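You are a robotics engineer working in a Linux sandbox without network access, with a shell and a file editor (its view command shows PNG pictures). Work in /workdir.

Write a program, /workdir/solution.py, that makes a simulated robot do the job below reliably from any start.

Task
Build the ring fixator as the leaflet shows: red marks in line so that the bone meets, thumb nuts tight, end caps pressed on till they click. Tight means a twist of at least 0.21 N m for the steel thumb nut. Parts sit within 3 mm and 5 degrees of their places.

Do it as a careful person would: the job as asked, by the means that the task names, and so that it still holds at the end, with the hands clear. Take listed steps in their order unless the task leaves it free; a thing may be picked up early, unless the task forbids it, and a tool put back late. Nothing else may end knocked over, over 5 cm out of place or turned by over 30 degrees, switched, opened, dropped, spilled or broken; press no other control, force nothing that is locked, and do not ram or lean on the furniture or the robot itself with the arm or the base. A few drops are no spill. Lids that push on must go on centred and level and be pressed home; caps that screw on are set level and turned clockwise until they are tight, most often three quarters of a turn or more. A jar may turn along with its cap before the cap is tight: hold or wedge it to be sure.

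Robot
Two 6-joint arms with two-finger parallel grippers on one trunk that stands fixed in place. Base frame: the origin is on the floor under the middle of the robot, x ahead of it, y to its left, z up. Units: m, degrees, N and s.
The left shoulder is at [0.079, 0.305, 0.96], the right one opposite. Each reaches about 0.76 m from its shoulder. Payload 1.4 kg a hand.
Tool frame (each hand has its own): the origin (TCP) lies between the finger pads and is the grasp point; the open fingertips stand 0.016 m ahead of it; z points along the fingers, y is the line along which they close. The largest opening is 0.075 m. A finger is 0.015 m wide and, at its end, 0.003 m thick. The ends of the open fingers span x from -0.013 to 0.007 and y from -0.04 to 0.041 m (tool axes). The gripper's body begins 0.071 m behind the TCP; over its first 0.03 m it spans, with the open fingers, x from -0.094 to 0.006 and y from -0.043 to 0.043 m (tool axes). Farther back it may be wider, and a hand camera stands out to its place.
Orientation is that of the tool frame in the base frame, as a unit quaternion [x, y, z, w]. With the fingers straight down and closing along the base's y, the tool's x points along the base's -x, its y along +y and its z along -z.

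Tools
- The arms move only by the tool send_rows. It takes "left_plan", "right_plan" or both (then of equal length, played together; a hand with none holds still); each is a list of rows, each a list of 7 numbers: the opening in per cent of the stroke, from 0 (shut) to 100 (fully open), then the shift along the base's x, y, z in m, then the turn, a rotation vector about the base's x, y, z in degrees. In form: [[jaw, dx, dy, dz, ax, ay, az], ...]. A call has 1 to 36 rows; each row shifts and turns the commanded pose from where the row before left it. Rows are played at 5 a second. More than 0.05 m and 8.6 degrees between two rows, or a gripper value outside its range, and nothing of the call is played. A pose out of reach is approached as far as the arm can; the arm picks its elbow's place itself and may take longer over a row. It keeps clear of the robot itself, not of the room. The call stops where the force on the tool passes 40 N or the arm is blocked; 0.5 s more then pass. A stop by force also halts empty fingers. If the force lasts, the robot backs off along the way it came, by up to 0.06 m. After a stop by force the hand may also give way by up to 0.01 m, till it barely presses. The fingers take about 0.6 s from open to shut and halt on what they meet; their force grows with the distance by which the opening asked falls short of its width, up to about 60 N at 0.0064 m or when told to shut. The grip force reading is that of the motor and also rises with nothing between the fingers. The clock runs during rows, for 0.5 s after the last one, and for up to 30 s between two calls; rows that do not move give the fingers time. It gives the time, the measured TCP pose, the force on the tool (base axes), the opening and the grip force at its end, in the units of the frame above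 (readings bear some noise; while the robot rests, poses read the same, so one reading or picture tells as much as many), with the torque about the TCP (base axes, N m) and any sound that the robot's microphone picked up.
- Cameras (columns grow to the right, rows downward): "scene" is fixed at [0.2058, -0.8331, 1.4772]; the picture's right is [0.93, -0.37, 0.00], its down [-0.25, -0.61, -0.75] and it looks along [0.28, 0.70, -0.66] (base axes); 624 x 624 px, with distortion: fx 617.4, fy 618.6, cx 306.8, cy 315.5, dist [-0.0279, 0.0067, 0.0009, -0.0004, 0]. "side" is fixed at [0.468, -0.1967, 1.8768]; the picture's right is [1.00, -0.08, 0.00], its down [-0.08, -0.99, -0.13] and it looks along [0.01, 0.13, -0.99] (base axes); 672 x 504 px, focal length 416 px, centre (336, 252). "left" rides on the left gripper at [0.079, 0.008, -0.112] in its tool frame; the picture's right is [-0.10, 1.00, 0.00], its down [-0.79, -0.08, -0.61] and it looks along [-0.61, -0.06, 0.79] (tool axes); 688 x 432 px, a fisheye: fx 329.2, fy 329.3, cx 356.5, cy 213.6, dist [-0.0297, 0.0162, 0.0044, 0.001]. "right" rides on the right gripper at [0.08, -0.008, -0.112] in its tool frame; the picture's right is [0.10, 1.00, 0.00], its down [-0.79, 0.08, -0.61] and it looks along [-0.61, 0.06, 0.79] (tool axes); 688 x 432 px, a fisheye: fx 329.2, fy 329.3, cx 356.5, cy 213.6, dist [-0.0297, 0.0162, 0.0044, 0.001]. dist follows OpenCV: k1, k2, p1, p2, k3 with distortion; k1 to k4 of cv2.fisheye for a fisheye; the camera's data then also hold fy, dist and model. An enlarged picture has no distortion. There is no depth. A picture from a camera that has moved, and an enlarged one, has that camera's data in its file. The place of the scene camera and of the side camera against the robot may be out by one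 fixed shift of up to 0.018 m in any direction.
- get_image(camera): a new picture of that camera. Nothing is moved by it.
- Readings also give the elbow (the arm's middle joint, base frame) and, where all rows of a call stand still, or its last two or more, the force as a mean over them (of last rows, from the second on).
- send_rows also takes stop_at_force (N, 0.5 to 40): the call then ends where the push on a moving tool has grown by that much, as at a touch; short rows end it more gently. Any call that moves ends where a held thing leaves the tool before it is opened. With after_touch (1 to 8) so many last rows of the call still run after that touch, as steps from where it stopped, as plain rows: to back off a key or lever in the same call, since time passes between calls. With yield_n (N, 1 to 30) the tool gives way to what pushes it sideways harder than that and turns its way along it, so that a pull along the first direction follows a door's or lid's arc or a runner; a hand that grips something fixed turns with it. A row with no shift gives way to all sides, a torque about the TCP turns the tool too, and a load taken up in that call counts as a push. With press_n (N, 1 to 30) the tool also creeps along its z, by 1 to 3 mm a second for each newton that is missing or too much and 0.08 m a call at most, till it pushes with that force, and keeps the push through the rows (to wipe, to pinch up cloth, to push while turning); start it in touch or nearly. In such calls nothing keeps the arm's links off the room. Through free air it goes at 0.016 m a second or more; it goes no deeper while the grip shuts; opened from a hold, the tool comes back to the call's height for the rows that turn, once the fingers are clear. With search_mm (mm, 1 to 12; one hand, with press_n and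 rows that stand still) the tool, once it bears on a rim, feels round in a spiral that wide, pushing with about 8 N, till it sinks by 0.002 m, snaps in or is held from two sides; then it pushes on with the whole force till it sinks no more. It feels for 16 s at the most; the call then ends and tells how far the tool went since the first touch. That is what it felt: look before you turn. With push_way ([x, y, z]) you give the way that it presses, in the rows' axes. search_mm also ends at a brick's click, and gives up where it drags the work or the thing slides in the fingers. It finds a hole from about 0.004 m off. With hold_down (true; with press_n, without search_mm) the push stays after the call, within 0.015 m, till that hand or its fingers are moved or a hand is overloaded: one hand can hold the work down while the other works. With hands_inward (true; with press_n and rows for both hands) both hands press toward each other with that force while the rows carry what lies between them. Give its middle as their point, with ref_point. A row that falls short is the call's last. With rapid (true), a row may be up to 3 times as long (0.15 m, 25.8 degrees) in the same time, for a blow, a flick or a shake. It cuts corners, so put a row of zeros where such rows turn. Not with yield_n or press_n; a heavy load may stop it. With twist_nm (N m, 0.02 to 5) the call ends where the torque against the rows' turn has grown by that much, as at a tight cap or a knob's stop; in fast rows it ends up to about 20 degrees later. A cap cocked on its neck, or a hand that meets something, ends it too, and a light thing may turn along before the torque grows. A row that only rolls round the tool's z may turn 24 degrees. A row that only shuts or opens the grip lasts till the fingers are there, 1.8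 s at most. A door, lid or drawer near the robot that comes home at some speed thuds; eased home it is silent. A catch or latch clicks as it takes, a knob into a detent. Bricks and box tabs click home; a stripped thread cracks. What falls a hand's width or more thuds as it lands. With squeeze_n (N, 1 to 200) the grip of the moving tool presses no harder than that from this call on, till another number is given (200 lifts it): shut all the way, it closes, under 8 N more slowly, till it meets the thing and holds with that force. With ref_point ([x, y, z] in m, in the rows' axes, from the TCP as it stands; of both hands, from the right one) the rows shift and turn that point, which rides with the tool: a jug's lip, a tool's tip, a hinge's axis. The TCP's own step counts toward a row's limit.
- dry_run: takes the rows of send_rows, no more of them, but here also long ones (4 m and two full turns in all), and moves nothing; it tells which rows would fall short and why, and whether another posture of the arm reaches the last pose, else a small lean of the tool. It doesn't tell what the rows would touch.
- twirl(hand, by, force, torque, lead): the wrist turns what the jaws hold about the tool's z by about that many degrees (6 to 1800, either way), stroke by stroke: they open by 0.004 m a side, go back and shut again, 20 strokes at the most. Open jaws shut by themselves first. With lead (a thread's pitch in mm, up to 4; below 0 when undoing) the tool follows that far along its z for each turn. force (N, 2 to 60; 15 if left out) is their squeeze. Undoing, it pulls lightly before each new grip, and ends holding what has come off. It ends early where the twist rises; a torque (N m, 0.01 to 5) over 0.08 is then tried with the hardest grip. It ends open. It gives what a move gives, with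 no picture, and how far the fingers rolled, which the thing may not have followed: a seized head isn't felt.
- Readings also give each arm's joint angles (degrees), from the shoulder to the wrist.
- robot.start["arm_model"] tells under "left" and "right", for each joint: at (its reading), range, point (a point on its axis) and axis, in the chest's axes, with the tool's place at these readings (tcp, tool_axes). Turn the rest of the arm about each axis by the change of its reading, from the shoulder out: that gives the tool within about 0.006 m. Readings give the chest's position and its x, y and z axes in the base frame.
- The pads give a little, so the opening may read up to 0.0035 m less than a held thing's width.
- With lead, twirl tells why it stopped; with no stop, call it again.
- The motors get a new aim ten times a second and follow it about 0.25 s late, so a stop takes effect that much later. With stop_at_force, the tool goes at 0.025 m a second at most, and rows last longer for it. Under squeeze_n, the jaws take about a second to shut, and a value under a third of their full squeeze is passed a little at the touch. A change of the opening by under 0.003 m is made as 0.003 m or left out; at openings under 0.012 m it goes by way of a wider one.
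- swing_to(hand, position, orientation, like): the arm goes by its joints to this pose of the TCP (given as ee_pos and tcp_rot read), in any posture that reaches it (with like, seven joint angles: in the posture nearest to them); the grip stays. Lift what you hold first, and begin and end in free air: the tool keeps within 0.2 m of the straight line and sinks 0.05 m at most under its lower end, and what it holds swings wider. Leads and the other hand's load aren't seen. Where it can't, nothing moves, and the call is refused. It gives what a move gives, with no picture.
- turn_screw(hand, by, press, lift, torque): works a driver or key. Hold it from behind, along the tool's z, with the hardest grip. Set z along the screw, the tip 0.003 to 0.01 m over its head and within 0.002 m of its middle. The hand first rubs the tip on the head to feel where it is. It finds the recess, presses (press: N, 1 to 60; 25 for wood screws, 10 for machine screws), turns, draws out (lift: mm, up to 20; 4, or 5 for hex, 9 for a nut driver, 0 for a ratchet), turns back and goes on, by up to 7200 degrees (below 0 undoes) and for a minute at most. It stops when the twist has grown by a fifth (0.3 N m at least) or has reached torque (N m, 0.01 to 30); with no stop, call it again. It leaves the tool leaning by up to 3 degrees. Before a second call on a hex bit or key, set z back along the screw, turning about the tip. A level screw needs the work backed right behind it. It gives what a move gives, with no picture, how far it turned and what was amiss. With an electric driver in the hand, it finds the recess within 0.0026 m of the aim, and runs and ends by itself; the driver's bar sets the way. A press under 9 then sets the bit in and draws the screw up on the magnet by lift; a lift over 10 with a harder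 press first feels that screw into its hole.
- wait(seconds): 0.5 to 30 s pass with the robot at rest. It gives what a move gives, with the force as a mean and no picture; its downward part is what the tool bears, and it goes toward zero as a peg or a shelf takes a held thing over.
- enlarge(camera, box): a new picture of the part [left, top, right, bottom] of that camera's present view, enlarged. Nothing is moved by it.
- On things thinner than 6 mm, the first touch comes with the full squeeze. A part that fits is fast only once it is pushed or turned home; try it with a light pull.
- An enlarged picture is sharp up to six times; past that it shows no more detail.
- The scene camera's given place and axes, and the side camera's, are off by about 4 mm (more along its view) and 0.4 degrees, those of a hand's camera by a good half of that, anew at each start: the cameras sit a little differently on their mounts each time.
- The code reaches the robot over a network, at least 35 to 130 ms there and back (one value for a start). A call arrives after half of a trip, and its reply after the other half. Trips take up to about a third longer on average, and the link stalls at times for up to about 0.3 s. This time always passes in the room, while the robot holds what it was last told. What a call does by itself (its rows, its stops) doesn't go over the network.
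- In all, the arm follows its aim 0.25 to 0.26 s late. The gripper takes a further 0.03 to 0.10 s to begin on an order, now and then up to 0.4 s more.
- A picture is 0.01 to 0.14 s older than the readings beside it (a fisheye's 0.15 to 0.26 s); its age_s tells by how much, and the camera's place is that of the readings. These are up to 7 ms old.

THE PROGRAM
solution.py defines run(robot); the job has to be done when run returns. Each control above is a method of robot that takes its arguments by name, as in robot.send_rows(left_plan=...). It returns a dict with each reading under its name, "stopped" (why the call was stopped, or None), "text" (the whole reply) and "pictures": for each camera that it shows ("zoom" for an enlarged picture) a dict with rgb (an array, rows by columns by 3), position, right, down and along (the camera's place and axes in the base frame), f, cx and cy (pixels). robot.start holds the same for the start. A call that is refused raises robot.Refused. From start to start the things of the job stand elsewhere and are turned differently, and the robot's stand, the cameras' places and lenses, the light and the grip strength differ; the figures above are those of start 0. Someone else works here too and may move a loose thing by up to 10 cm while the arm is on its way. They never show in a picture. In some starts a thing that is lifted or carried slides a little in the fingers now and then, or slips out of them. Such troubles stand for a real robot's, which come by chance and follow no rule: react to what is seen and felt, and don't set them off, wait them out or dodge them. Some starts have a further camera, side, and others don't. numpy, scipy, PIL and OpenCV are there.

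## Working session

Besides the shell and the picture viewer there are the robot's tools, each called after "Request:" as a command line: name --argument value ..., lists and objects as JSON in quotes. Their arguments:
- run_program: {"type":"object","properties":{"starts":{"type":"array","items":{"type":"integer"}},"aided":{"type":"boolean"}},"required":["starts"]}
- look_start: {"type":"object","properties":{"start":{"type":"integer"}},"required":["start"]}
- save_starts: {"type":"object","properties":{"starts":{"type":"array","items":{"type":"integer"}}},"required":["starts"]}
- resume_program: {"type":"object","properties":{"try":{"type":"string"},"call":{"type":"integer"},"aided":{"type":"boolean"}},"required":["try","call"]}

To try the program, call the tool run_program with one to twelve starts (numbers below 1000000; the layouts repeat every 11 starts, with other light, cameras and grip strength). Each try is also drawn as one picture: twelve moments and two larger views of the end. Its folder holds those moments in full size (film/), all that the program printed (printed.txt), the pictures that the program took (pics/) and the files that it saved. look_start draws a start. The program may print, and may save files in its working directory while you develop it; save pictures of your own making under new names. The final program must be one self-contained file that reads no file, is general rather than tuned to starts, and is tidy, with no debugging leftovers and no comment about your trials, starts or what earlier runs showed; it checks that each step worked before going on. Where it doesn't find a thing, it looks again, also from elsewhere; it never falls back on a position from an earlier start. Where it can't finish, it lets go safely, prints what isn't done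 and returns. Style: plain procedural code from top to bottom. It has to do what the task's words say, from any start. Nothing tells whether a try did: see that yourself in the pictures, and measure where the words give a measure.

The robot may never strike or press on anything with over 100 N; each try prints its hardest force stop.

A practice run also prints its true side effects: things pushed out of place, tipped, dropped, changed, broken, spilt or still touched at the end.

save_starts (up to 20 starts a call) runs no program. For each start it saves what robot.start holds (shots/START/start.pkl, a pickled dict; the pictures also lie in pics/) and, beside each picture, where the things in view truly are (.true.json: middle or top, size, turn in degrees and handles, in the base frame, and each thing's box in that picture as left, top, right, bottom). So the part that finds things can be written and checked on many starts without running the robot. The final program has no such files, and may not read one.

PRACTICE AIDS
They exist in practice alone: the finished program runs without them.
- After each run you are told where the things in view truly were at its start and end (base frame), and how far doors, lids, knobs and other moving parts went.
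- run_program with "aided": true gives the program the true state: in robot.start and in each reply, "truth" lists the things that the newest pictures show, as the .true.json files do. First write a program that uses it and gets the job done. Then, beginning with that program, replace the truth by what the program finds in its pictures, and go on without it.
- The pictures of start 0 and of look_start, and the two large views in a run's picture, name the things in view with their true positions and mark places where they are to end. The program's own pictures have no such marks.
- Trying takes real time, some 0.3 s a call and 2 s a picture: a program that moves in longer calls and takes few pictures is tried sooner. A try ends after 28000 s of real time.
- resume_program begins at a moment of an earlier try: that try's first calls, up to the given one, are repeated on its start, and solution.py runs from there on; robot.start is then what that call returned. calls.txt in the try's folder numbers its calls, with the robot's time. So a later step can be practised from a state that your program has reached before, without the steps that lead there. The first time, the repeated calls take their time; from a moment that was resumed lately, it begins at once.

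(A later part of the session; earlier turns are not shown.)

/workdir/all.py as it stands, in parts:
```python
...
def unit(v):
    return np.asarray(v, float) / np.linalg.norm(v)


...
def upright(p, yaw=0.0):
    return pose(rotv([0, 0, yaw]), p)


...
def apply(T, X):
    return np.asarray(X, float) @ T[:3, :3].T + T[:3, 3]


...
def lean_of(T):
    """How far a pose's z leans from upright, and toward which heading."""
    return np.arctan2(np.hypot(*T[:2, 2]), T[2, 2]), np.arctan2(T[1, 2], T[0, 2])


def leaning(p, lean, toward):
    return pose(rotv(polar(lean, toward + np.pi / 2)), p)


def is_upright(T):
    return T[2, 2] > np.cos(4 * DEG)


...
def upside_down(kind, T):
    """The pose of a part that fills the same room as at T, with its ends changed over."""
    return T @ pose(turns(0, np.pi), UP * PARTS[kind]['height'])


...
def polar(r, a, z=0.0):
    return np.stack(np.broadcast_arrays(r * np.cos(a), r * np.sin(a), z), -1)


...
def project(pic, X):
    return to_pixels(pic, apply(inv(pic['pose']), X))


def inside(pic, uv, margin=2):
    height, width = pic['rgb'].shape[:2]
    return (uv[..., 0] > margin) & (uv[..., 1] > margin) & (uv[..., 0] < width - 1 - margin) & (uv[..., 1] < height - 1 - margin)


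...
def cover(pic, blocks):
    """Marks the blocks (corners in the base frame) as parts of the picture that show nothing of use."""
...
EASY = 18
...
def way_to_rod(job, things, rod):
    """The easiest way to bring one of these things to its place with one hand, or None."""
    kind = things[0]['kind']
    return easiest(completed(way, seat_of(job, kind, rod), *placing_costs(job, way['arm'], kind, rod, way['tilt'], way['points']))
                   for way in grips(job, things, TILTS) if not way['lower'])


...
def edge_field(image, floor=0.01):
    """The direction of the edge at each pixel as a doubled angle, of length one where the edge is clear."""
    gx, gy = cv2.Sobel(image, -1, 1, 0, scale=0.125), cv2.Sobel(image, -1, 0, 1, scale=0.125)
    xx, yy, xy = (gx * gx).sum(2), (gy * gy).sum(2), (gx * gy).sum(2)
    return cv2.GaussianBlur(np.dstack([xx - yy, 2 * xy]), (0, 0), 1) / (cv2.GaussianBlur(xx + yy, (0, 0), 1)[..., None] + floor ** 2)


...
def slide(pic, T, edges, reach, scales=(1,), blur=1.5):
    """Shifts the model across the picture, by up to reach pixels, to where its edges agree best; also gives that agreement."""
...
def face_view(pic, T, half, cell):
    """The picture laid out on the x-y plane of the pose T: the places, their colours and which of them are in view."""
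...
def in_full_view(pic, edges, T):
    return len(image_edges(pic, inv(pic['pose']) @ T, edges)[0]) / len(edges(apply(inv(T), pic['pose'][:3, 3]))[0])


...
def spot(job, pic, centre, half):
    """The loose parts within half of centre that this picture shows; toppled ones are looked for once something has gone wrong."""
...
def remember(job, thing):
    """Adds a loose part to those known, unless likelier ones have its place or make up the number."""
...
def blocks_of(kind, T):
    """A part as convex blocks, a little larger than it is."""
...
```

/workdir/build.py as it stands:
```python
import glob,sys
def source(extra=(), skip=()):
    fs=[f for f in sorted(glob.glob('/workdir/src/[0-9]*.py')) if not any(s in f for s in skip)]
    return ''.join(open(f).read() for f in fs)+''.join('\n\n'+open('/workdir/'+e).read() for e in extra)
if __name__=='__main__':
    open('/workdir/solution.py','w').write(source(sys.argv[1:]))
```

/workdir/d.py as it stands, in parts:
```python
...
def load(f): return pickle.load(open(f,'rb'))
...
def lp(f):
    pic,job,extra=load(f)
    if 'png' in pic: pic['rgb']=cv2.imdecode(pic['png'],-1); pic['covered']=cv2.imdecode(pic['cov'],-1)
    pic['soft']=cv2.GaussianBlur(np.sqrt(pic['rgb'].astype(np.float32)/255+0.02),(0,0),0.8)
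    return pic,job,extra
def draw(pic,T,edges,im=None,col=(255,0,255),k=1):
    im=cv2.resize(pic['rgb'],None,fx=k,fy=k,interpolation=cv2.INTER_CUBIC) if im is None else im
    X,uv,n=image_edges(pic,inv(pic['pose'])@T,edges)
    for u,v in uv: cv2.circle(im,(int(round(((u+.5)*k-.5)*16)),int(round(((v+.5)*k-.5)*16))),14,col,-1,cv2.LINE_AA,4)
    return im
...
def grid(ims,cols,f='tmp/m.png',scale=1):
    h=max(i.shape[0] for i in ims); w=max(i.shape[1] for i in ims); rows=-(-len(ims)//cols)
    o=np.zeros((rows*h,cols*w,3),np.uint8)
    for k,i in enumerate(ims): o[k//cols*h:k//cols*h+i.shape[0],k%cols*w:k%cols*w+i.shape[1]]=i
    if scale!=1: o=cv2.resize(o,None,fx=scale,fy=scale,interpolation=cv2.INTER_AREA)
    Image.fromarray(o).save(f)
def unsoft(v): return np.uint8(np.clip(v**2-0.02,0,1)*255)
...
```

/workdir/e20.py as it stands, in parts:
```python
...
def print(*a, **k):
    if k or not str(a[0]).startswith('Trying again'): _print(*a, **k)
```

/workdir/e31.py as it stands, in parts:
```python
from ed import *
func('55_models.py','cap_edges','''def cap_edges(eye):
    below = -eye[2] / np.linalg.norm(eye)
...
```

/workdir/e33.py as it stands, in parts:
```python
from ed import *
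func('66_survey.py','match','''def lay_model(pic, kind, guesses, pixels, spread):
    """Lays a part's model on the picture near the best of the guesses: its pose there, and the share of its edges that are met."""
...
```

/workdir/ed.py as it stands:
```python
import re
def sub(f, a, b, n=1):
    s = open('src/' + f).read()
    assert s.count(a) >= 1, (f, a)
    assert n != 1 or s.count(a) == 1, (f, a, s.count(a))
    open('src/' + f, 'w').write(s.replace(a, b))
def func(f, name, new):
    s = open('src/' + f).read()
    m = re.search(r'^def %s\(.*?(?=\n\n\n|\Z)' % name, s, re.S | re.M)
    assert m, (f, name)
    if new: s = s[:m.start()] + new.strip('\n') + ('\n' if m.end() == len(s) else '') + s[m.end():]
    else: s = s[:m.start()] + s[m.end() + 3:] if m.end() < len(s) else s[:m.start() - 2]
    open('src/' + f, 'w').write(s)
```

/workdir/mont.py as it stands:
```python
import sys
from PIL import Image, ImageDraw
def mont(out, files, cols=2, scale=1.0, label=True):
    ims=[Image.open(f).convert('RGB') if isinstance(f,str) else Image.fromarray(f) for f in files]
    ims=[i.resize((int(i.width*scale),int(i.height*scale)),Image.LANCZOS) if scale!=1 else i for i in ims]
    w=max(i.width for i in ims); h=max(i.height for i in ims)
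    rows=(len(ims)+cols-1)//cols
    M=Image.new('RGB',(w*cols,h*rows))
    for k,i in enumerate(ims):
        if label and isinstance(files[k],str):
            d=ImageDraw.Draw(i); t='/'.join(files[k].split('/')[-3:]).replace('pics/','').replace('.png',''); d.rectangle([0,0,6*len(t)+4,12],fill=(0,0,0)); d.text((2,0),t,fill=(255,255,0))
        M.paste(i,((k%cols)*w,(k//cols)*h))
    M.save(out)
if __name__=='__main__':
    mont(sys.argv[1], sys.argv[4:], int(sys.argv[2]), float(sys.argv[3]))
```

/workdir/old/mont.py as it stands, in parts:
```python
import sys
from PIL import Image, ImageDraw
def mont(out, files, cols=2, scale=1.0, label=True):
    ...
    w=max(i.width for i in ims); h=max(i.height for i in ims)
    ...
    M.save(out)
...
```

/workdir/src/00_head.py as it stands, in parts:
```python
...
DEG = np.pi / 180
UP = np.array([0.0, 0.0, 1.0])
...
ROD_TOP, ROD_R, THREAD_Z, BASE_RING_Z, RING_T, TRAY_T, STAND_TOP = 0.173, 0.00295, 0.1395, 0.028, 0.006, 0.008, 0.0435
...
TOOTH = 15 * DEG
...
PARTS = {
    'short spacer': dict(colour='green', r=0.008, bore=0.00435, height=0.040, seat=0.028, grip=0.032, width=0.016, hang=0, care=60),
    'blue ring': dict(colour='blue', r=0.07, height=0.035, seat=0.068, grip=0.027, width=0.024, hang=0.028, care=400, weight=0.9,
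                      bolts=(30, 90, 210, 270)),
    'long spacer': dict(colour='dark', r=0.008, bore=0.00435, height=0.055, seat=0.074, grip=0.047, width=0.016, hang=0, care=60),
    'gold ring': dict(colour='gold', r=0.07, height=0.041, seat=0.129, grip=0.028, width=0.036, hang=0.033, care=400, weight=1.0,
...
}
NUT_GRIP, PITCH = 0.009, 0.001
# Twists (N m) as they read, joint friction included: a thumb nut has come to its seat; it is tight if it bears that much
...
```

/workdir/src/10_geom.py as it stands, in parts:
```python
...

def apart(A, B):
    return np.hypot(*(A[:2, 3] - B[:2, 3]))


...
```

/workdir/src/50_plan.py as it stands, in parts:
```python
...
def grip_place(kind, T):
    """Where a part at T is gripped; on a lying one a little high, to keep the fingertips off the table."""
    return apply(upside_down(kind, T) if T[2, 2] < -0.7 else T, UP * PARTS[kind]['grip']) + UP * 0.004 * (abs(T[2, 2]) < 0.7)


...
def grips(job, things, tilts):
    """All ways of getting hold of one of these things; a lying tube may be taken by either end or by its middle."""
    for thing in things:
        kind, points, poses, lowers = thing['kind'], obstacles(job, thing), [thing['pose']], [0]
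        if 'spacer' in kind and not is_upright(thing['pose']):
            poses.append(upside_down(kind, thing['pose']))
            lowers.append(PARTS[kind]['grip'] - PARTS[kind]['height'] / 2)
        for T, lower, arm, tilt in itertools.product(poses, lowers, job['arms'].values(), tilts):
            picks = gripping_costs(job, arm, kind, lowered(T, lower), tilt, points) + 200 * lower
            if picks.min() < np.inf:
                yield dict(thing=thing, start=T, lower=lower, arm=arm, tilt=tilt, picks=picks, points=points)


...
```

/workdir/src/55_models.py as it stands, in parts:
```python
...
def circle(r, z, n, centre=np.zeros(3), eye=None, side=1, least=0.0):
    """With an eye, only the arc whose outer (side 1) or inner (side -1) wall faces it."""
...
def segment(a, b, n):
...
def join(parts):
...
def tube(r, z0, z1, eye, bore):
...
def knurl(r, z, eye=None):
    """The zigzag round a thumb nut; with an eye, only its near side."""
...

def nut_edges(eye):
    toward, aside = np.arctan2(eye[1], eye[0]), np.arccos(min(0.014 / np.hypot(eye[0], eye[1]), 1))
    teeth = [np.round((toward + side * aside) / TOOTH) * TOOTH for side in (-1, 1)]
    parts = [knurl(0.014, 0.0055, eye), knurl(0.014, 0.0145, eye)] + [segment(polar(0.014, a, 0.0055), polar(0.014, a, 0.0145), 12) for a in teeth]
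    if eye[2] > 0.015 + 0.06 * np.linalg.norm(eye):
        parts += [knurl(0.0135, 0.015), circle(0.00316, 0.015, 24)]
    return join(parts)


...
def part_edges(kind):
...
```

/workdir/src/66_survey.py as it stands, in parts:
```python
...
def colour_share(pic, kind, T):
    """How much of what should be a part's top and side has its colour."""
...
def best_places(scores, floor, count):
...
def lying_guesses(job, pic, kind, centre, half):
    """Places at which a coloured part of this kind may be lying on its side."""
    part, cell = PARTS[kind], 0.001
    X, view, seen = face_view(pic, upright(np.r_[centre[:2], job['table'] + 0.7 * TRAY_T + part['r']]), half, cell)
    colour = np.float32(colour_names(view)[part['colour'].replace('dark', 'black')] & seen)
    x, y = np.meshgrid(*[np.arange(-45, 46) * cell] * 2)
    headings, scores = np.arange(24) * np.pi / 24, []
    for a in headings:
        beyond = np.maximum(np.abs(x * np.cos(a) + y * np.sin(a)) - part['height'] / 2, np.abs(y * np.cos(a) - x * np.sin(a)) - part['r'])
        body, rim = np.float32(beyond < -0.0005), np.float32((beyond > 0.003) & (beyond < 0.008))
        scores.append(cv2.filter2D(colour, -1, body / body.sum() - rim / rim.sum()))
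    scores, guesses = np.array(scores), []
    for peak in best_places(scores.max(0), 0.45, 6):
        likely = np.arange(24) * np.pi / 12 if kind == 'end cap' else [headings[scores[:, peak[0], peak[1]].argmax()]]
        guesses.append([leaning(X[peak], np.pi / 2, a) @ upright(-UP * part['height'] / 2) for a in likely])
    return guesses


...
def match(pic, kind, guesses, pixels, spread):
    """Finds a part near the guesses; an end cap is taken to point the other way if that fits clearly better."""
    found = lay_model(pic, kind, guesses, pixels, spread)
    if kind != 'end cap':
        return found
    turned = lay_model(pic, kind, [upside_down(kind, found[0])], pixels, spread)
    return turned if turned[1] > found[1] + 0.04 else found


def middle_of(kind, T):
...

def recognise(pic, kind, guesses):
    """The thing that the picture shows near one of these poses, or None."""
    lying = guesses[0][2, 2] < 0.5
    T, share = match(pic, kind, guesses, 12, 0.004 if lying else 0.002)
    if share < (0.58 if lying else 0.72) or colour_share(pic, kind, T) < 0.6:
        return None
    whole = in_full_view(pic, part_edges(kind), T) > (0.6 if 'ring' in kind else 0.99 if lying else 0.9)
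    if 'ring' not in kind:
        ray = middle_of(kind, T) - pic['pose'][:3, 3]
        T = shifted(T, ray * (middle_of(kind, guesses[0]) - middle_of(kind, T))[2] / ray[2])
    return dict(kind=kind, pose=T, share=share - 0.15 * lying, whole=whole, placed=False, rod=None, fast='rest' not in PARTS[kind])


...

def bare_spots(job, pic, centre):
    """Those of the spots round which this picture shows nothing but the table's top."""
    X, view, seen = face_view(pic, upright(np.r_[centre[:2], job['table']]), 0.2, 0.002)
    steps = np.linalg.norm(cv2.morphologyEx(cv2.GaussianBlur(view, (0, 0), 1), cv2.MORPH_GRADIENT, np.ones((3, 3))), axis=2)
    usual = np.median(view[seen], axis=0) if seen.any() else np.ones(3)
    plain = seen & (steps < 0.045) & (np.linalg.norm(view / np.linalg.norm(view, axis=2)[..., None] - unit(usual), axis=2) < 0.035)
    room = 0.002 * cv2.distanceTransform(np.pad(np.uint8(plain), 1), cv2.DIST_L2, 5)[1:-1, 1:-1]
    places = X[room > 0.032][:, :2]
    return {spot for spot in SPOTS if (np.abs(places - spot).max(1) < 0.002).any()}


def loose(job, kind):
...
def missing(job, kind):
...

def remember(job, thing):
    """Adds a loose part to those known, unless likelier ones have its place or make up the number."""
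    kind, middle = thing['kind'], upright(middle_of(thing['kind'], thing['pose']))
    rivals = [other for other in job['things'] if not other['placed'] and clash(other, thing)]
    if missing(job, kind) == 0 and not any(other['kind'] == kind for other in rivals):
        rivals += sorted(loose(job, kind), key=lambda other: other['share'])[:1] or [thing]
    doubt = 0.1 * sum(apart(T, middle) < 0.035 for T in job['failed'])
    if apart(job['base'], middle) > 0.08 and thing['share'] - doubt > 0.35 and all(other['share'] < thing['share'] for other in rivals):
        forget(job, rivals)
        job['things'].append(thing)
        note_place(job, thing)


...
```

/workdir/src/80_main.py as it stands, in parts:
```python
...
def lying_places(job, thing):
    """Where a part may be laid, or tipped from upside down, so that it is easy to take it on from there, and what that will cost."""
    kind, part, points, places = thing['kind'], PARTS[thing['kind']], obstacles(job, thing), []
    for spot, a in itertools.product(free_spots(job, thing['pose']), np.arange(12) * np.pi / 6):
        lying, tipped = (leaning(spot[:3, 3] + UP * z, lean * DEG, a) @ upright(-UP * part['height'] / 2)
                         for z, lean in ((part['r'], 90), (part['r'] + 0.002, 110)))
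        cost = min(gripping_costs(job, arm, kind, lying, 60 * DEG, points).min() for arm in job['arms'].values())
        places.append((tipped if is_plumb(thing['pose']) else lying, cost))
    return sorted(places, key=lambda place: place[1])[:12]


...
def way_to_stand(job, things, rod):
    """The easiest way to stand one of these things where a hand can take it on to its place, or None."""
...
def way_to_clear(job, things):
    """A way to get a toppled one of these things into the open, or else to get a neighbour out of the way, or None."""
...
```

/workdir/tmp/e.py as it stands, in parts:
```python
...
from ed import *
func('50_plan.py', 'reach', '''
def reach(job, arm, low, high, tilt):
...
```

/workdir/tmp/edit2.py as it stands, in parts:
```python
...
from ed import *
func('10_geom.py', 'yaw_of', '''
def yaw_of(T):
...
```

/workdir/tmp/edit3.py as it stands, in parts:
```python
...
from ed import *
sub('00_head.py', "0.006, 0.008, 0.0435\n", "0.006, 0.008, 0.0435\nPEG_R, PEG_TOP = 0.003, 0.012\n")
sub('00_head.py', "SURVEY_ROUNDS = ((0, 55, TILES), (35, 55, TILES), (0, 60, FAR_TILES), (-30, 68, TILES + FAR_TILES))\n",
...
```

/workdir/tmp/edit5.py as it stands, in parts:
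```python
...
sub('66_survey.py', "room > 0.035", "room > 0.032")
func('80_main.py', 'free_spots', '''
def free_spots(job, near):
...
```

View /workdir/tmp/m.png

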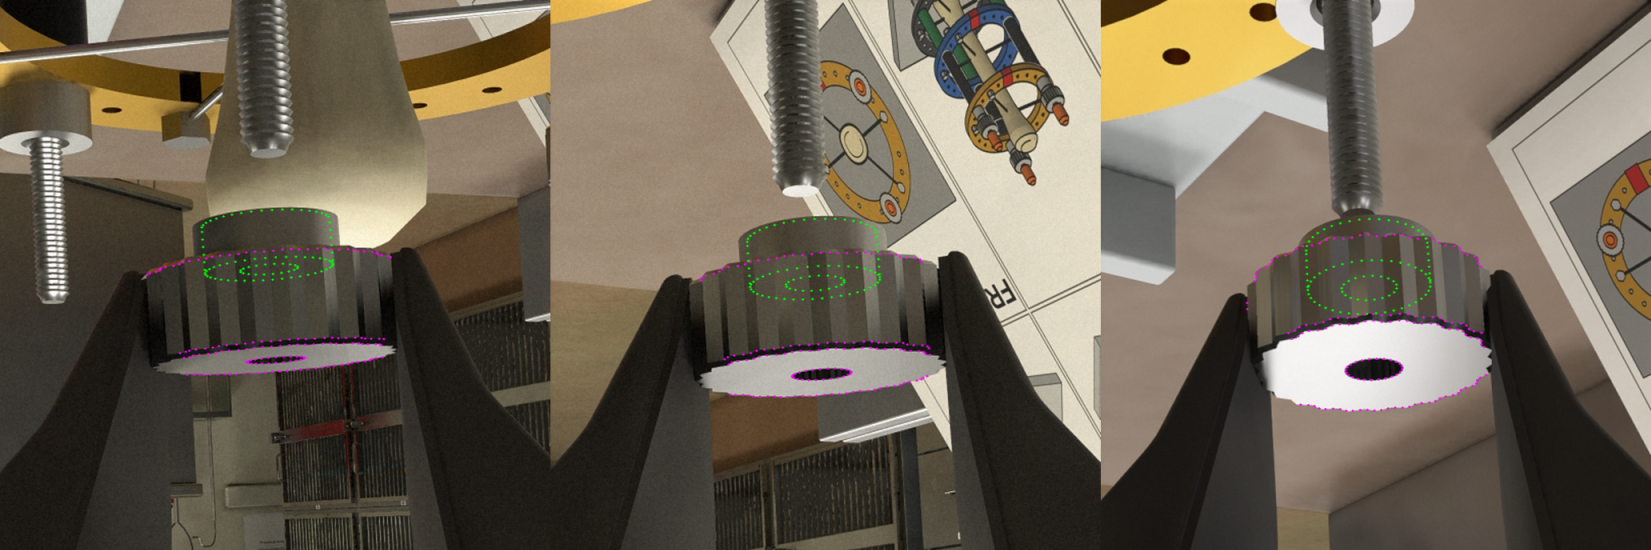

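```bash
cd /workdir && cat > e34.py <<'EOF'
from ed import *
func('55_models.py','nut_edges','''def unhidden(edges, eye, r, z0, z1):
    """Those of the edges that a cylinder does not hide."""
    X, along = edges
    rays = X + np.arange(0.001, 0.03, 0.001)[:, None, None] * unit(eye)
    keep = ~((np.hypot(rays[..., 0], rays[..., 1]) < r) & (rays[..., 2] > z0) & (rays[..., 2] < z1)).any(0)
    return X[keep], along[keep]


def nut_edges(eye):
    toward, aside = np.arctan2(eye[1], eye[0]), np.arccos(min(0.014 / np.hypot(eye[0], eye[1]), 1))
    teeth = [np.round((toward + side * aside) / TOOTH) * TOOTH for side in (-1, 1)]
    parts = [knurl(0.014, 0.0055, eye), knurl(0.014, 0.0145, eye)] + [segment(polar(0.014, a, 0.0055), polar(0.014, a, 0.0145), 12) for a in teeth]
    if eye[2] > 0.015 + 0.06 * np.linalg.norm(eye):
        return join(parts + [knurl(0.0135, 0.015), circle(0.00316, 0.015, 24)])
    if eye[2] < 0.005 - 0.06 * np.linalg.norm(eye):
        parts.append(unhidden(knurl(0.0135, 0.005), eye, 0.0078, 0, 0.005))
    return join(parts + [tube(0.0078, 0, 0.005, eye * [1, 1, 0] + UP * min(eye[2], 0.005), 0.00316)])
''')
sub('50_plan.py','''        if 'spacer' in kind and not is_upright(thing['pose']):
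            poses.append(upside_down(kind, thing['pose']))
            lowers.append(PARTS[kind]['grip'] - PARTS[kind]['height'] / 2)
''','''        if kind in TUBES and not is_upright(thing['pose']):
            poses.append(upside_down(kind, thing['pose']))
            lowers += [PARTS[kind]['grip'] - PARTS[kind]['height'] / 2] * ('spacer' in kind)
''')
sub('50_plan.py','a lying tube may be taken by either end or by its middle.','a lying tube may be taken by either end, a spacer also by its middle.')
sub('50_plan.py','''    """Where a part at T is gripped; on a lying one a little high, to keep the fingertips off the table."""
    return apply(upside_down(kind, T) if T[2, 2] < -0.7 else T, UP * PARTS[kind]['grip']) + UP * 0.004 * (abs(T[2, 2]) < 0.7)
''','''    """Where a part at T is gripped; a thin one that lies is gripped a little high, to keep the fingertips off the table."""
    lift = 0.004 * (abs(T[2, 2]) < 0.7 and PARTS[kind]['r'] < 0.01)
    return apply(upside_down(kind, T) if T[2, 2] < -0.7 else T, UP * PARTS[kind]['grip']) + UP * lift
''')
sub('00_head.py','''NUT_GRIP, PITCH''','''# Parts that are alike at both ends, and small parts that are not.
TUBES, ONE_WAY = ('short spacer', 'long spacer', 'collar'), ('thumb nut', 'end cap')
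NUT_GRIP, PITCH''')
sub('66_survey.py','''an end cap is taken to point the other way if that fits clearly better."""''','''a nut or cap is taken to point the other way if that fits clearly better."""''')
sub('66_survey.py','''    if kind != 'end cap':
        return found''','''    if kind not in ONE_WAY:
        return found''')
EOF
python3 e34.py; cat > t75.py <<'EOF'
from d import *
kind='collar'; part=PARTS[kind]; P=np.array([0.529,-0.396,0.7565]); ims=[]
for f in sorted(glob.glob('runs/034_start97/p_*_spot.pkl')):
    if int(f.split('p_')[1][:4])<400: continue
    pic,job,ex=lp(f); centre=ex['centre']
    if np.abs(centre-P)[:2].max()>0.16: continue
    cell=0.001
    X,view,seen=face_view(pic,upright(np.r_[centre[:2],job['table']+0.7*TRAY_T+part['r']]),0.16,cell)
    busy=np.linalg.norm(edge_field(view,0.02),axis=2)*cv2.erode(np.uint8(seen),np.ones((5,5)))
    sc=cv2.GaussianBlur(busy,(0,0),0.6*part['r']/cell)-cv2.GaussianBlur(busy,(0,0),1.5*part['r']/cell)
    pk=best_places(sc,0.03,30); d=[np.hypot(*(X[p]-P)[:2]) for p in pk]; k=int(np.argmin(d))
    t=time.time(); g=[leaning(X[pk[k]],np.pi/2,a)@upright(-UP*part['height']/2) for a in np.arange(12)*np.pi/12]
    T,s=match(pic,kind,g,12,0.004)
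    print(f[-13:-9],'rank',k,'of',len(pk),'score %.2f dist %.1f'%(sc[pk[k]],d[k]*1000),'share %.2f col %.2f'%(s,colour_share(pic,kind,T)),middle_of(kind,T),np.round(np.array(lean_of(T))/DEG),'%.2fs'%(time.time()-t))
    u,v=project(pic,P).astype(int); im=draw(pic,T,part_edges(kind),k=3); ims.append(np.pad(im,((120,120),(120,120),(0,0)))[3*v:3*v+240,3*u:3*u+240])
grid(ims,6)
EOF
python3 t75.py
```

```text
0405 rank 18 of 30 score 0.23 dist 5.5 share 0.36 col 1.00 [ 0.5283 -0.4023  0.7621] [92. 16.] 0.11s
0407 rank 24 of 30 score 0.21 dist 3.8 share 0.47 col 1.00 [ 0.5332 -0.4027  0.7504] [ 95. 151.] 0.10s
0409 rank 23 of 30 score 0.23 dist 11.3 share 0.61 col 1.00 [ 0.5369 -0.4038  0.7463] [ 81. 166.] 0.10s
0411 rank 25 of 30 score 0.23 dist 4.8 share 0.52 col 1.00 [ 0.5319 -0.4032  0.7489] [109. 164.] 0.10s
0413 rank 23 of 30 score 0.21 dist 15.4 share 0.62 col 1.00 [ 0.5274 -0.4038  0.7593] [ 89. 164.] 0.10s
0415 rank 16 of 30 score 0.25 dist 5.5 share 0.45 col 1.00 [ 0.5347 -0.4041  0.748 ] [ 83. 154.] 0.10s
0443 rank 26 of 30 score 0.18 dist 2.5 share 0.49 col 1.00 [ 0.5353 -0.3984  0.7482] [79. 89.] 0.10s
0445 rank 17 of 26 score 0.23 dist 7.0 share 0.57 col 1.00 [ 0.5327 -0.4074  0.7536] [ 88. 135.] 0.10s
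0479 rank 19 of 23 score 0.17 dist 15.7 share 0.76 col 0.00 [ 0.5263 -0.4035  0.7613] [81. 80.] 0.10s
0481 rank 16 of 30 score 0.26 dist 6.1 share 0.68 col 1.00 [ 0.5332 -0.4035  0.7581] [86. 78.] 0.10s
0564 rank 15 of 29 score 0.26 dist 8.3 share 0.39 col 1.00 [ 0.5211 -0.405   0.7653] [88.  7.] 0.10s
0566 rank 16 of 30 score 0.26 dist 6.6 share 0.88 col 1.00 [ 0.5324 -0.4029  0.76  ] [90. 77.] 0.10s
0568 rank 27 of 30 score 0.19 dist 2.5 share 0.38 col 1.00 [ 0.5345 -0.3968  0.7509] [80. 92.] 0.11s
0570 rank 19 of 25 score 0.24 dist 7.0 share 0.56 col 1.00 [ 0.5332 -0.407   0.7534] [ 89. 135.] 0.11s
0650 rank 21 of 23 score 0.04 dist 8.1 share 0.48 col 0.83 [ 0.5367 -0.3935  0.75  ] [90. 29.] 0.09s
0652 rank 19 of 30 score 0.26 dist 4.6 share 0.75 col 1.00 [ 0.533  -0.405   0.7584] [91. 77.] 0.10s
```

View /workdir/tmp/m.png

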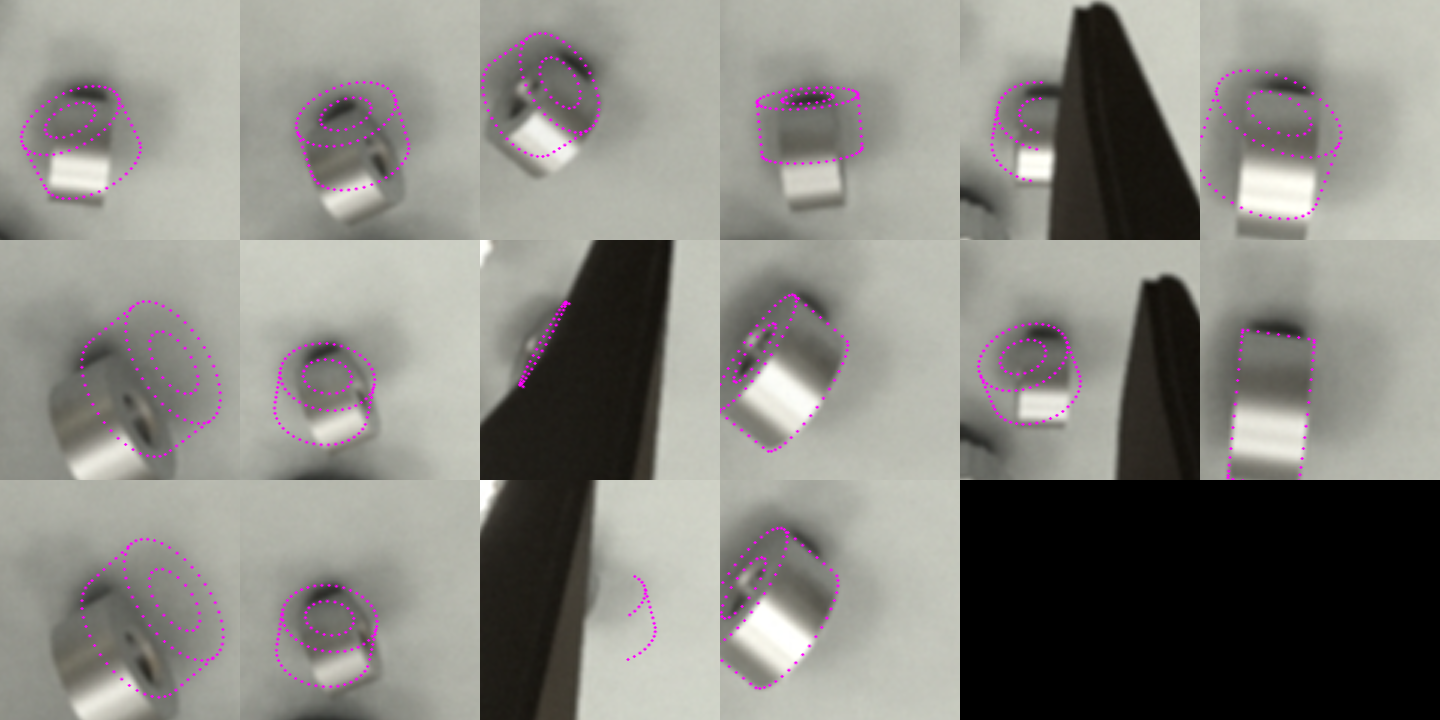

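```bash
cd /workdir && cat > t76.py <<'EOF'
from d import *
kind='collar'; part=PARTS[kind]; P=np.array([0.5325,-0.4035,0.7565]); ims=[]; E=part_edges(kind)
for f in sorted(glob.glob('runs/034_start97/p_*_spot.pkl')):
    if int(f.split('p_')[1][:4])<400: continue
    pic,job,ex=lp(f); centre=ex['centre']
    if np.abs(centre-P)[:2].max()>0.16: continue
    T0=leaning(P,np.pi/2,77*DEG)@upright(-UP*0.0045)
    if in_full_view(pic,E,T0)<0.99: continue
    t=time.time(); res=[]
    for dx,dy in itertools.product(np.arange(-0.125,0.13,0.05),repeat=2):
        p=np.r_[centre[:2]+[dx,dy],job['table']+TRAY_T+part['r']]
        if not inside(pic,project(pic,p)): continue
        reach=int(0.03*pic['f']/np.linalg.norm(p-pic['pose'][:3,3]))
        c=sorted((slide(pic,leaning(p,np.pi/2,a)@upright(-UP*0.0045),E,reach,blur=1.0) for a in np.arange(12)*np.pi/12),key=lambda x:-x[1])
        res+=c[:2]
    t1=time.time()-t; res.sort(key=lambda x:-x[1]); out=[]
    for T,sc in res[:12]:
        T,s=match(pic,kind,[T],6,0.004); out.append((s,sc,np.hypot(*(middle_of(kind,T)-P)[:2])<0.004 and abs(np.sin(lean_of(T)[1]-77*DEG))<0.2,T))
    out.sort(key=lambda x:-x[0])
    Tt,st=slide(pic,T0,E,8,blur=1.0); Tt,sh=match(pic,kind,[Tt],6,0.004)
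    print(f[-13:-9],'true %.2f/%.2f'%(sh,st),' | '.join('%.2f/%.2f%s'%(s,sc,'*' if ok else '') for s,sc,ok,T in out[:6]),'%.1fs'%t1)
    im=pic['rgb'].copy()
    for s,sc,ok,T in out[:4]: draw(pic,T,E,im,(0,255,0) if ok else (255,0,255))
    ims.append(im)
grid(ims[:6],3,scale=0.75)
EOF
python3 t76.py
```

```text
0405 true 0.70/0.41 0.63/0.58 | 0.60/0.53 | 0.59/0.56 | 0.52/0.54 | 0.51/0.76 | 0.51/0.59 1.1s
0407 true 0.61/0.38 0.98/0.86 | 0.68/0.43 | 0.62/0.40 | 0.57/0.44 | 0.56/0.58 | 0.55/0.42 1.0s
0409 true 0.80/0.41 0.60/0.45 | 0.59/0.44 | 0.57/0.49 | 0.57/0.47 | 0.51/0.53 | 0.50/0.55 1.0s
0411 true 0.80/0.46 0.68/0.48 | 0.57/0.45 | 0.56/0.61 | 0.56/0.47 | 0.55/0.46 | 0.54/0.53 1.2s
0415 true 0.88/0.49 0.66/0.49 | 0.57/0.54 | 0.50/0.54 | 0.50/0.48 | 0.48/0.52 | 0.47/0.58 1.2s
0443 true 0.88/0.46 0.98/0.57 | 0.60/0.51 | 0.53/0.53 | 0.48/0.52 | 0.47/0.58 | 0.45/0.51 1.4s
0445 true 0.70/0.40 0.88/0.86 | 0.82/0.79 | 0.70/0.43 | 0.67/0.47 | 0.65/0.68 | 0.58/0.47 1.3s
0481 true 0.73/0.47 0.68/0.55 | 0.67/0.45* | 0.63/0.44 | 0.57/0.45 | 0.50/0.41 | 0.49/0.49 1.3s
0564 true 0.79/0.39 0.90/0.46 | 0.62/0.60 | 0.60/0.49 | 0.57/0.59 | 0.52/0.46 | 0.49/0.86 1.4s
0566 true 0.89/0.49 0.70/0.45 | 0.62/0.48 | 0.49/0.46 | 0.48/0.57 | 0.47/0.47 | 0.47/0.56 1.6s
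0568 true 0.86/0.46 0.94/0.66 | 0.82/0.64 | 0.59/0.45 | 0.58/0.51 | 0.54/0.45 | 0.48/0.52 1.3s
0570 true 0.71/0.41 0.77/0.46 | 0.70/0.45 | 0.69/0.66 | 0.60/0.47 | 0.59/0.48 | 0.59/0.47 1.5s
0652 true 0.77/0.46 0.98/0.38 | 0.75/0.43* | 0.72/0.42* | 0.59/0.39 | 0.57/0.45 | 0.56/0.41* 1.5s
```

View /workdir/tmp/m.png

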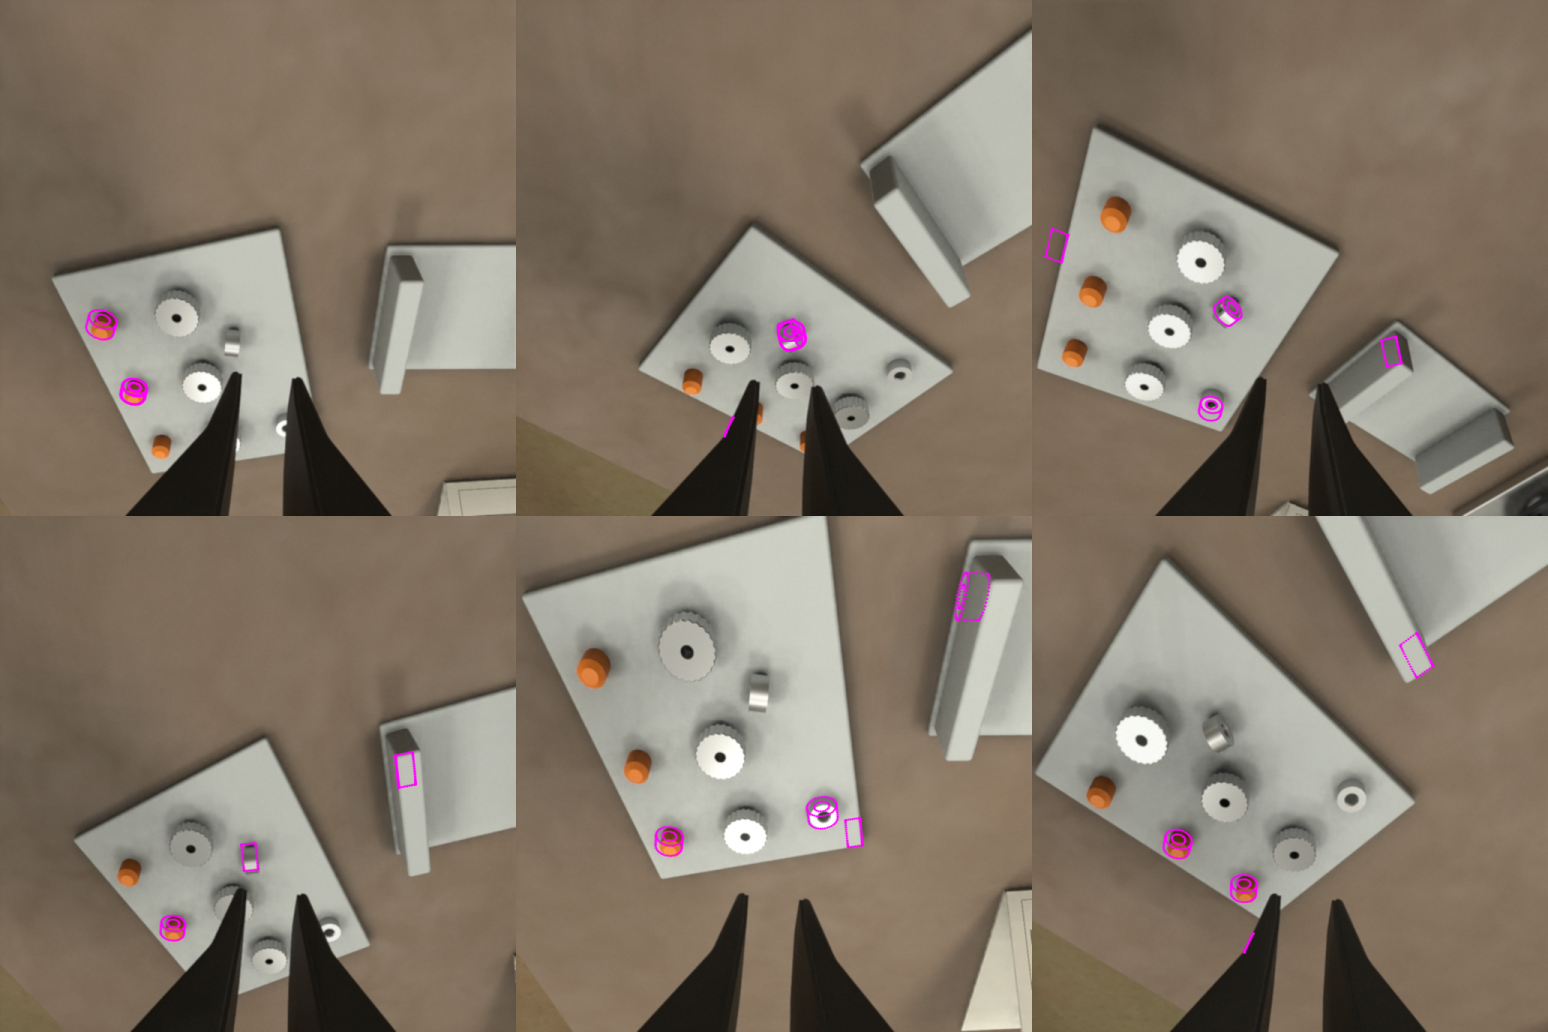

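```bash
cd /workdir && cat > t77.py <<'EOF'
from d import *
import sys
kind='collar'; part=PARTS[kind]; P=np.array([0.5325,-0.4035,0.7565]); ims=[]; E=part_edges(kind)
for f in sorted(glob.glob('runs/034_start97/p_*_spot.pkl')):
    if int(f.split('p_')[1][:4])<400: continue
    pic,job,ex=lp(f); centre=ex['centre']
    if np.abs(centre-P)[:2].max()>0.16: continue
    T0=leaning(P,np.pi/2,77*DEG)@upright(-UP*0.0045)
    if in_full_view(pic,E,T0)<0.99: continue
    for t in spot(job,pic,centre,0.16): remember(job,t)
    rest=dict(pic,covered=pic['covered'].copy())
    cover(rest,[b for t in job['things'] for b in blocks_of(t['kind'],t['pose'])])
    cell=0.001
    X,view,seen=face_view(rest,upright(np.r_[centre[:2],job['table']+0.7*TRAY_T+part['r']]),0.16,cell)
    field=edge_field(view,0.02)*cv2.erode(np.uint8(seen),np.ones((5,5)))[...,None]
    b=cv2.GaussianBlur(np.dstack([field,np.linalg.norm(field,axis=2)]),(0,0),0.7*part['r']/cell)
    sc=b[...,2]-np.linalg.norm(b[...,:2],axis=2)
    pk=best_places(sc,0.03,30); d=[np.hypot(*(X[p]-P)[:2]) for p in pk]; k=int(np.argmin(d))
    t=time.time(); out=[]
    for p in pk[:8]:
        r=[match(pic,kind,[leaning(X[p],np.pi/2,a)@upright(-UP*part['height']/2)],int(sys.argv[1]),0.004) for a in np.arange(12)*np.pi/12]
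        T,s=max(r,key=lambda x:x[1]*(in_full_view(pic,E,x[0])>0.99)); s*=in_full_view(pic,E,T)>0.99
        out.append('%.2f%s'%(s,'*' if np.hypot(*(middle_of(kind,T)-P)[:2])<0.007 and abs(np.sin(lean_of(T)[1]-77*DEG))<0.2 else ' '))
    print(f[-13:-9],'rank',k,'score %.2f dist %.1f'%(sc[pk[k]],d[k]*1000),' '.join(out),'%.1fs'%(time.time()-t))
    ims.append(np.hstack([unsoft(view),np.uint8(np.clip(sc*700,0,255))[...,None].repeat(3,2)]))
grid(ims[:6],2)
EOF
python3 t77.py 20
```

```text
0405 rank 1 score 0.54 dist 5.7 0.66  0.70* 0.71* 0.65  0.69  0.65  0.60  0.66  1.8s
0407 rank 3 score 0.53 dist 7.8 0.64  0.62  0.64  0.86  0.59  0.65  0.64  0.63  1.8s
0409 rank 1 score 0.55 dist 6.2 0.68  0.82* 0.68  0.59  0.67  0.40  0.66  0.40  1.8s
0411 rank 2 score 0.54 dist 6.7 0.66  0.61  0.81* 0.66  0.69  0.68  0.66  0.72  1.9s
0415 rank 1 score 0.58 dist 5.6 0.53  0.90* 0.90* 0.64  0.65  0.57  0.65  0.64  2.0s
0443 rank 0 score 0.54 dist 5.2 0.86* 0.68  0.63  0.60  0.61  0.67  0.58  0.66  1.9s
0445 rank 3 score 0.55 dist 7.1 0.70  0.56  0.71  0.82* 0.74* 0.49  0.49  0.54  1.4s
0481 rank 0 score 0.62 dist 3.1 0.74* 0.61  0.84  0.64  0.64  0.70  0.64  0.46  1.4s
0564 rank 4 score 0.55 dist 2.5 0.64  0.63  0.70  0.77  0.80* 0.66  0.66  0.57  1.4s
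0566 rank 1 score 0.57 dist 6.5 0.62  0.92* 0.90* 0.68  0.62  0.58  0.74  0.64  1.5s
0568 rank 0 score 0.54 dist 5.2 0.85* 0.68  0.85  0.59  0.58  0.68  0.61  0.65  1.4s
0570 rank 4 score 0.48 dist 7.5 0.68  0.58  0.70  0.81* 0.76* 0.54  0.49  0.58  1.5s
0652 rank 0 score 0.61 dist 4.1 0.73* 0.84  0.57  0.64  0.61  0.58  0.64  0.55  1.5s
```

```bash
cd /workdir && python3 - <<'EOF'
s=open('t77.py').read()
s=s.replace("    print(f[-13:-9],","    0 and print(f[-13:-9],").replace("    ims.append(np.hstack([unsoft(view),np.uint8(np.clip(sc*700,0,255))[...,None].repeat(3,2)]))\n","").replace("grid(ims[:6],2)","grid(ims,6)")
s=s.replace("    0 and print(","""        if s>0.69 and '*' not in out[-1]:
            u,v=project(pic,middle_of(kind,T)).astype(int); im=draw(pic,T,E,k=3); im=np.pad(im,((120,120),(120,120),(0,0)))[3*v:3*v+240,3*u:3*u+240].copy()
            cv2.putText(im,'%s %.2f l%d z%d'%(f[-13:-9],s,lean_of(T)[0]/DEG,1000*(middle_of(kind,T)[2]-job['table'])),(2,14),0,0.5,(255,255,0),1); ims.append(im)
    0 and print(""")
open('t78.py','w').write(s)
EOF
python3 t78.py 20
```

```text
(no output)
```

View /workdir/tmp/m.png

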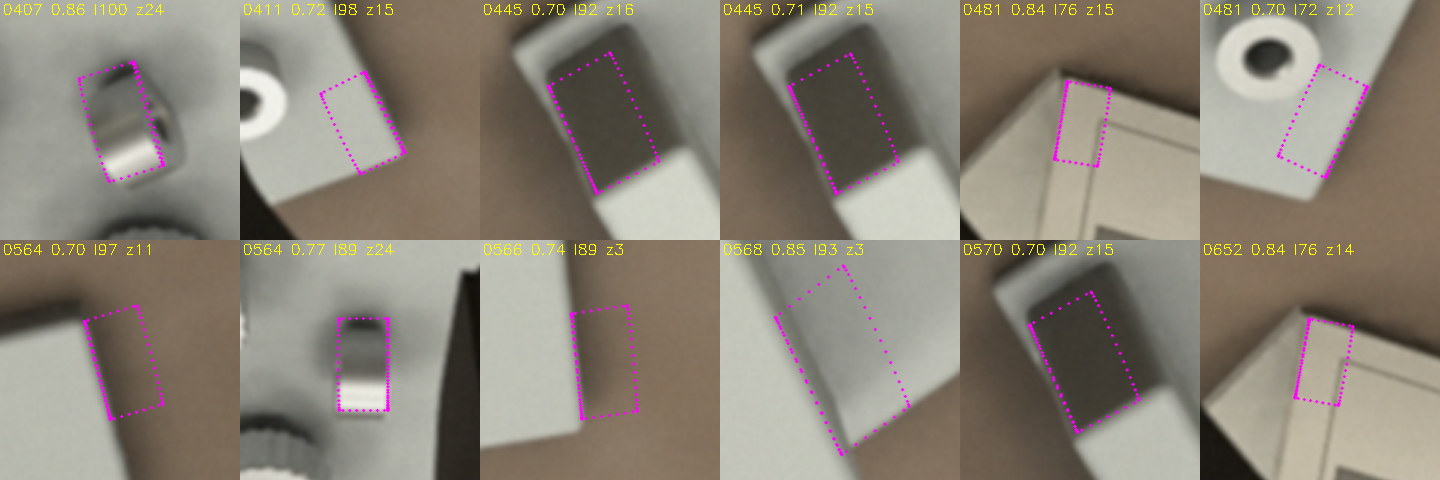

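```bash
cd /workdir && cat > e35.py <<'EOF'
from ed import *
sub('66_survey.py','''def recognise(pic, kind, guesses):
    """The thing that the picture shows near one of these poses, or None."""
    lying = guesses[0][2, 2] < 0.5
    T, share = match(pic, kind, guesses, 12, 0.004 if lying else 0.002)
''','''def recognise(pic, kind, guesses, pixels=12):
    """The thing that the picture shows near one of these poses, or None."""
    lying = guesses[0][2, 2] < 0.5
    T, share = match(pic, kind, guesses, pixels, 0.004 if lying else 0.002)
''')
sub('66_survey.py','''def bare_spots(''','''def spot_on_edge(job, pic, kind, centre):
    """Steel parts that stand like wheels. They are tried where edges run all ways, and count only if an end face shows."""
    part, cell, things = PARTS[kind], 0.001, []
    rest = dict(pic, covered=pic['covered'].copy())
    cover(rest, [block for thing in job['things'] for block in blocks_of(thing['kind'], thing['pose'])])
    X, view, seen = face_view(rest, upright(np.r_[centre[:2], job['table'] + 0.7 * TRAY_T + part['r']]), 0.16, cell)
    field = edge_field(view, 0.02) * cv2.erode(np.uint8(seen), np.ones((5, 5)))[..., None]
    means = cv2.GaussianBlur(np.dstack([field, np.linalg.norm(field, axis=2)]), (0, 0), 0.7 * part['r'] / cell)
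    for peak, a in itertools.product(best_places(means[..., 2] - np.linalg.norm(means[..., :2], axis=2), 0.25, 7), np.arange(12) * np.pi / 12):
        thing = recognise(pic, kind, [on_side(kind, X[peak], a)], 20)
        if thing and thing['whole'] and abs(thing['pose'][:3, 2] @ unit(X[peak] - pic['pose'][:3, 3])) > 0.15:
            things.append(thing)
    return [thing for thing in things if thing['share'] > 0.57]


def bare_spots(''')
sub('66_survey.py','''        guesses.append([leaning(X[peak], np.pi / 2, a) @ upright(-UP * part['height'] / 2) for a in likely])''','''        guesses.append([on_side(kind, X[peak], a) for a in likely])''')
sub('66_survey.py','''                remember(job, thing)
            return
''','''                remember(job, thing)
            for kind in ('collar', 'thumb nut'):
                for thing in spot_on_edge(job, pic, kind, place) if job['failed'] and missing(job, kind) else []:
                    remember(job, thing)
            return
''')
sub('10_geom.py','''def apart(''','''def on_side(kind, middle, toward, lean=np.pi / 2):
    return leaning(middle, lean, toward) @ upright(-UP * PARTS[kind]['height'] / 2)


def apart(''')
sub('80_main.py','''        lying, tipped = (leaning(spot[:3, 3] + UP * z, lean * DEG, a) @ upright(-UP * part['height'] / 2)
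                         for z, lean in ((part['r'], 90), (part['r'] + 0.002, 110)))
''','''        lying, tipped = (on_side(kind, spot[:3, 3] + UP * (part['r'] + z), a, lean * DEG) for z, lean in ((0, 90), (0.002, 100)))
''')
EOF
python3 e35.py; cat > t79.py <<'EOF'
from d import *
n,job0=load('runs/034_start97/ck_thumb_nut0.pkl') if os.path.exists('runs/034_start97/ck_thumb_nut0.pkl') else (0,None)
def wt(w): return 'None' if not w else '%s lean %.0f tilt %.0f pick %.0f place %.0f cost %.1f goal %s lean %.0f' % (w['arm']['hand'], lean_of(w['start'])[0] / DEG, w['tilt'] / DEG, w['pick'] / DEG, w['place'] / DEG, w['cost'], w['goal'][:3, 3].round(3), lean_of(w['goal'])[0] / DEG)
rng=np.random.default_rng(0)
for s in (95,98,100,101):
  for kind,ck in (('collar','collar0'),('thumb nut','thumb_nut0'),('end cap','end_cap0')):
    for mode in ('lying','lying','down')[:2+(kind!='collar')]:
        n,job=load('runs/034_start%d/ck_%s.pkl'%(s,ck)); L=loose(job,kind); t=L[int(rng.integers(3))]; part=PARTS[kind]
        t['pose']=on_side(kind,t['pose'][:3,3]+UP*part['r']+polar(0.01,rng.random()*6.28),rng.random()*6.28) if mode=='lying' else upside_down(kind,t['pose'])
        out=[]; t0=time.time()
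        for k in range(4):
            w=way_to_rod(job,[t],0)
            if w is not None and w['cost']<=EASY: out.append('rod(%d,%.0f)'%(w['tilt']/DEG,w['cost'])); break
            m=way_to_stand(job,[t],0); nm='stand'
            if m is None: m=way_to_clear(job,[t]); nm='clear'
            if m is None: out.append('NONE' if w is None else 'hard rod %.0f'%w['cost']); break
            out.append('%s(%s%d,%.0f)'%(nm,'' if m['thing'] is t else 'other ',m['tilt']/DEG,m['cost']))
            G=m['goal']; m['thing']['pose']=G if is_upright(G) else on_side(kind,middle_of(kind,G),lean_of(G)[1]); job['used'].append(G)
        print(s,kind,mode,' '.join(out),'%.0fs'%(time.time()-t0))
EOF
python3 t79.py
```

```text
95 collar lying clear(125,-3) rod(55,-2) 5s
95 collar lying clear(125,-3) rod(55,-2) 5s
95 thumb nut lying clear(125,-3) rod(55,-2) 5s
95 thumb nut lying clear(125,-3) rod(55,-2) 4s
95 thumb nut down clear(145,2) rod(55,-2) 4s
95 end cap lying clear(125,-3) rod(59,-2) 4s
95 end cap lying clear(other 35,-2) clear(other 35,-2) NONE 8s
95 end cap down clear(145,-3) rod(55,-2) 3s
98 collar lying clear(-40,20) rod(55,-2) 4s
98 collar lying clear(-55,-3) clear(55,-4) clear(55,-3) clear(55,-3) 17s
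98 thumb nut lying clear(-55,-3) clear(55,-3) clear(55,-4) clear(55,-3) 14s
98 thumb nut lying clear(-55,-3) clear(55,-3) clear(55,-4) clear(55,-3) 19s
98 thumb nut down clear(-135,-2) clear(55,-3) clear(55,-3) clear(55,-3) 17s
98 end cap lying clear(-55,-3) clear(59,-3) clear(59,-3) clear(125,-3) 18s
98 end cap lying clear(-55,-3) clear(59,-3) clear(59,-3) clear(125,-3) 18s
98 end cap down clear(145,-3) rod(55,-2) 4s
100 collar lying rod(65,-0) 0s
100 collar lying clear(125,-2) rod(55,-2) 6s
100 thumb nut lying clear(-100,5) rod(55,-2) 5s
100 thumb nut lying stand(-35,27) rod(35,-2) 3s
100 thumb nut down clear(145,-1) rod(55,-2) 5s
100 end cap lying clear(-115,-2) rod(59,-1) 5s
100 end cap lying clear(-119,-2) rod(59,-1) 5s
100 end cap down clear(140,-2) rod(55,-2) 4s
101 collar lying clear(125,-3) rod(65,-0) 6s
101 collar lying clear(125,-3) rod(65,-0) 5s
101 thumb nut lying clear(140,10) rod(55,-2) 4s
101 thumb nut lying clear(125,-3) rod(55,-2) 4s
101 thumb nut down clear(145,2) rod(55,-2) 4s
101 end cap lying clear(-45,-1) rod(59,-1) 5s
101 end cap lying clear(-45,-1) rod(59,-1) 5s
101 end cap down clear(145,-3) rod(55,-2) 4s
```

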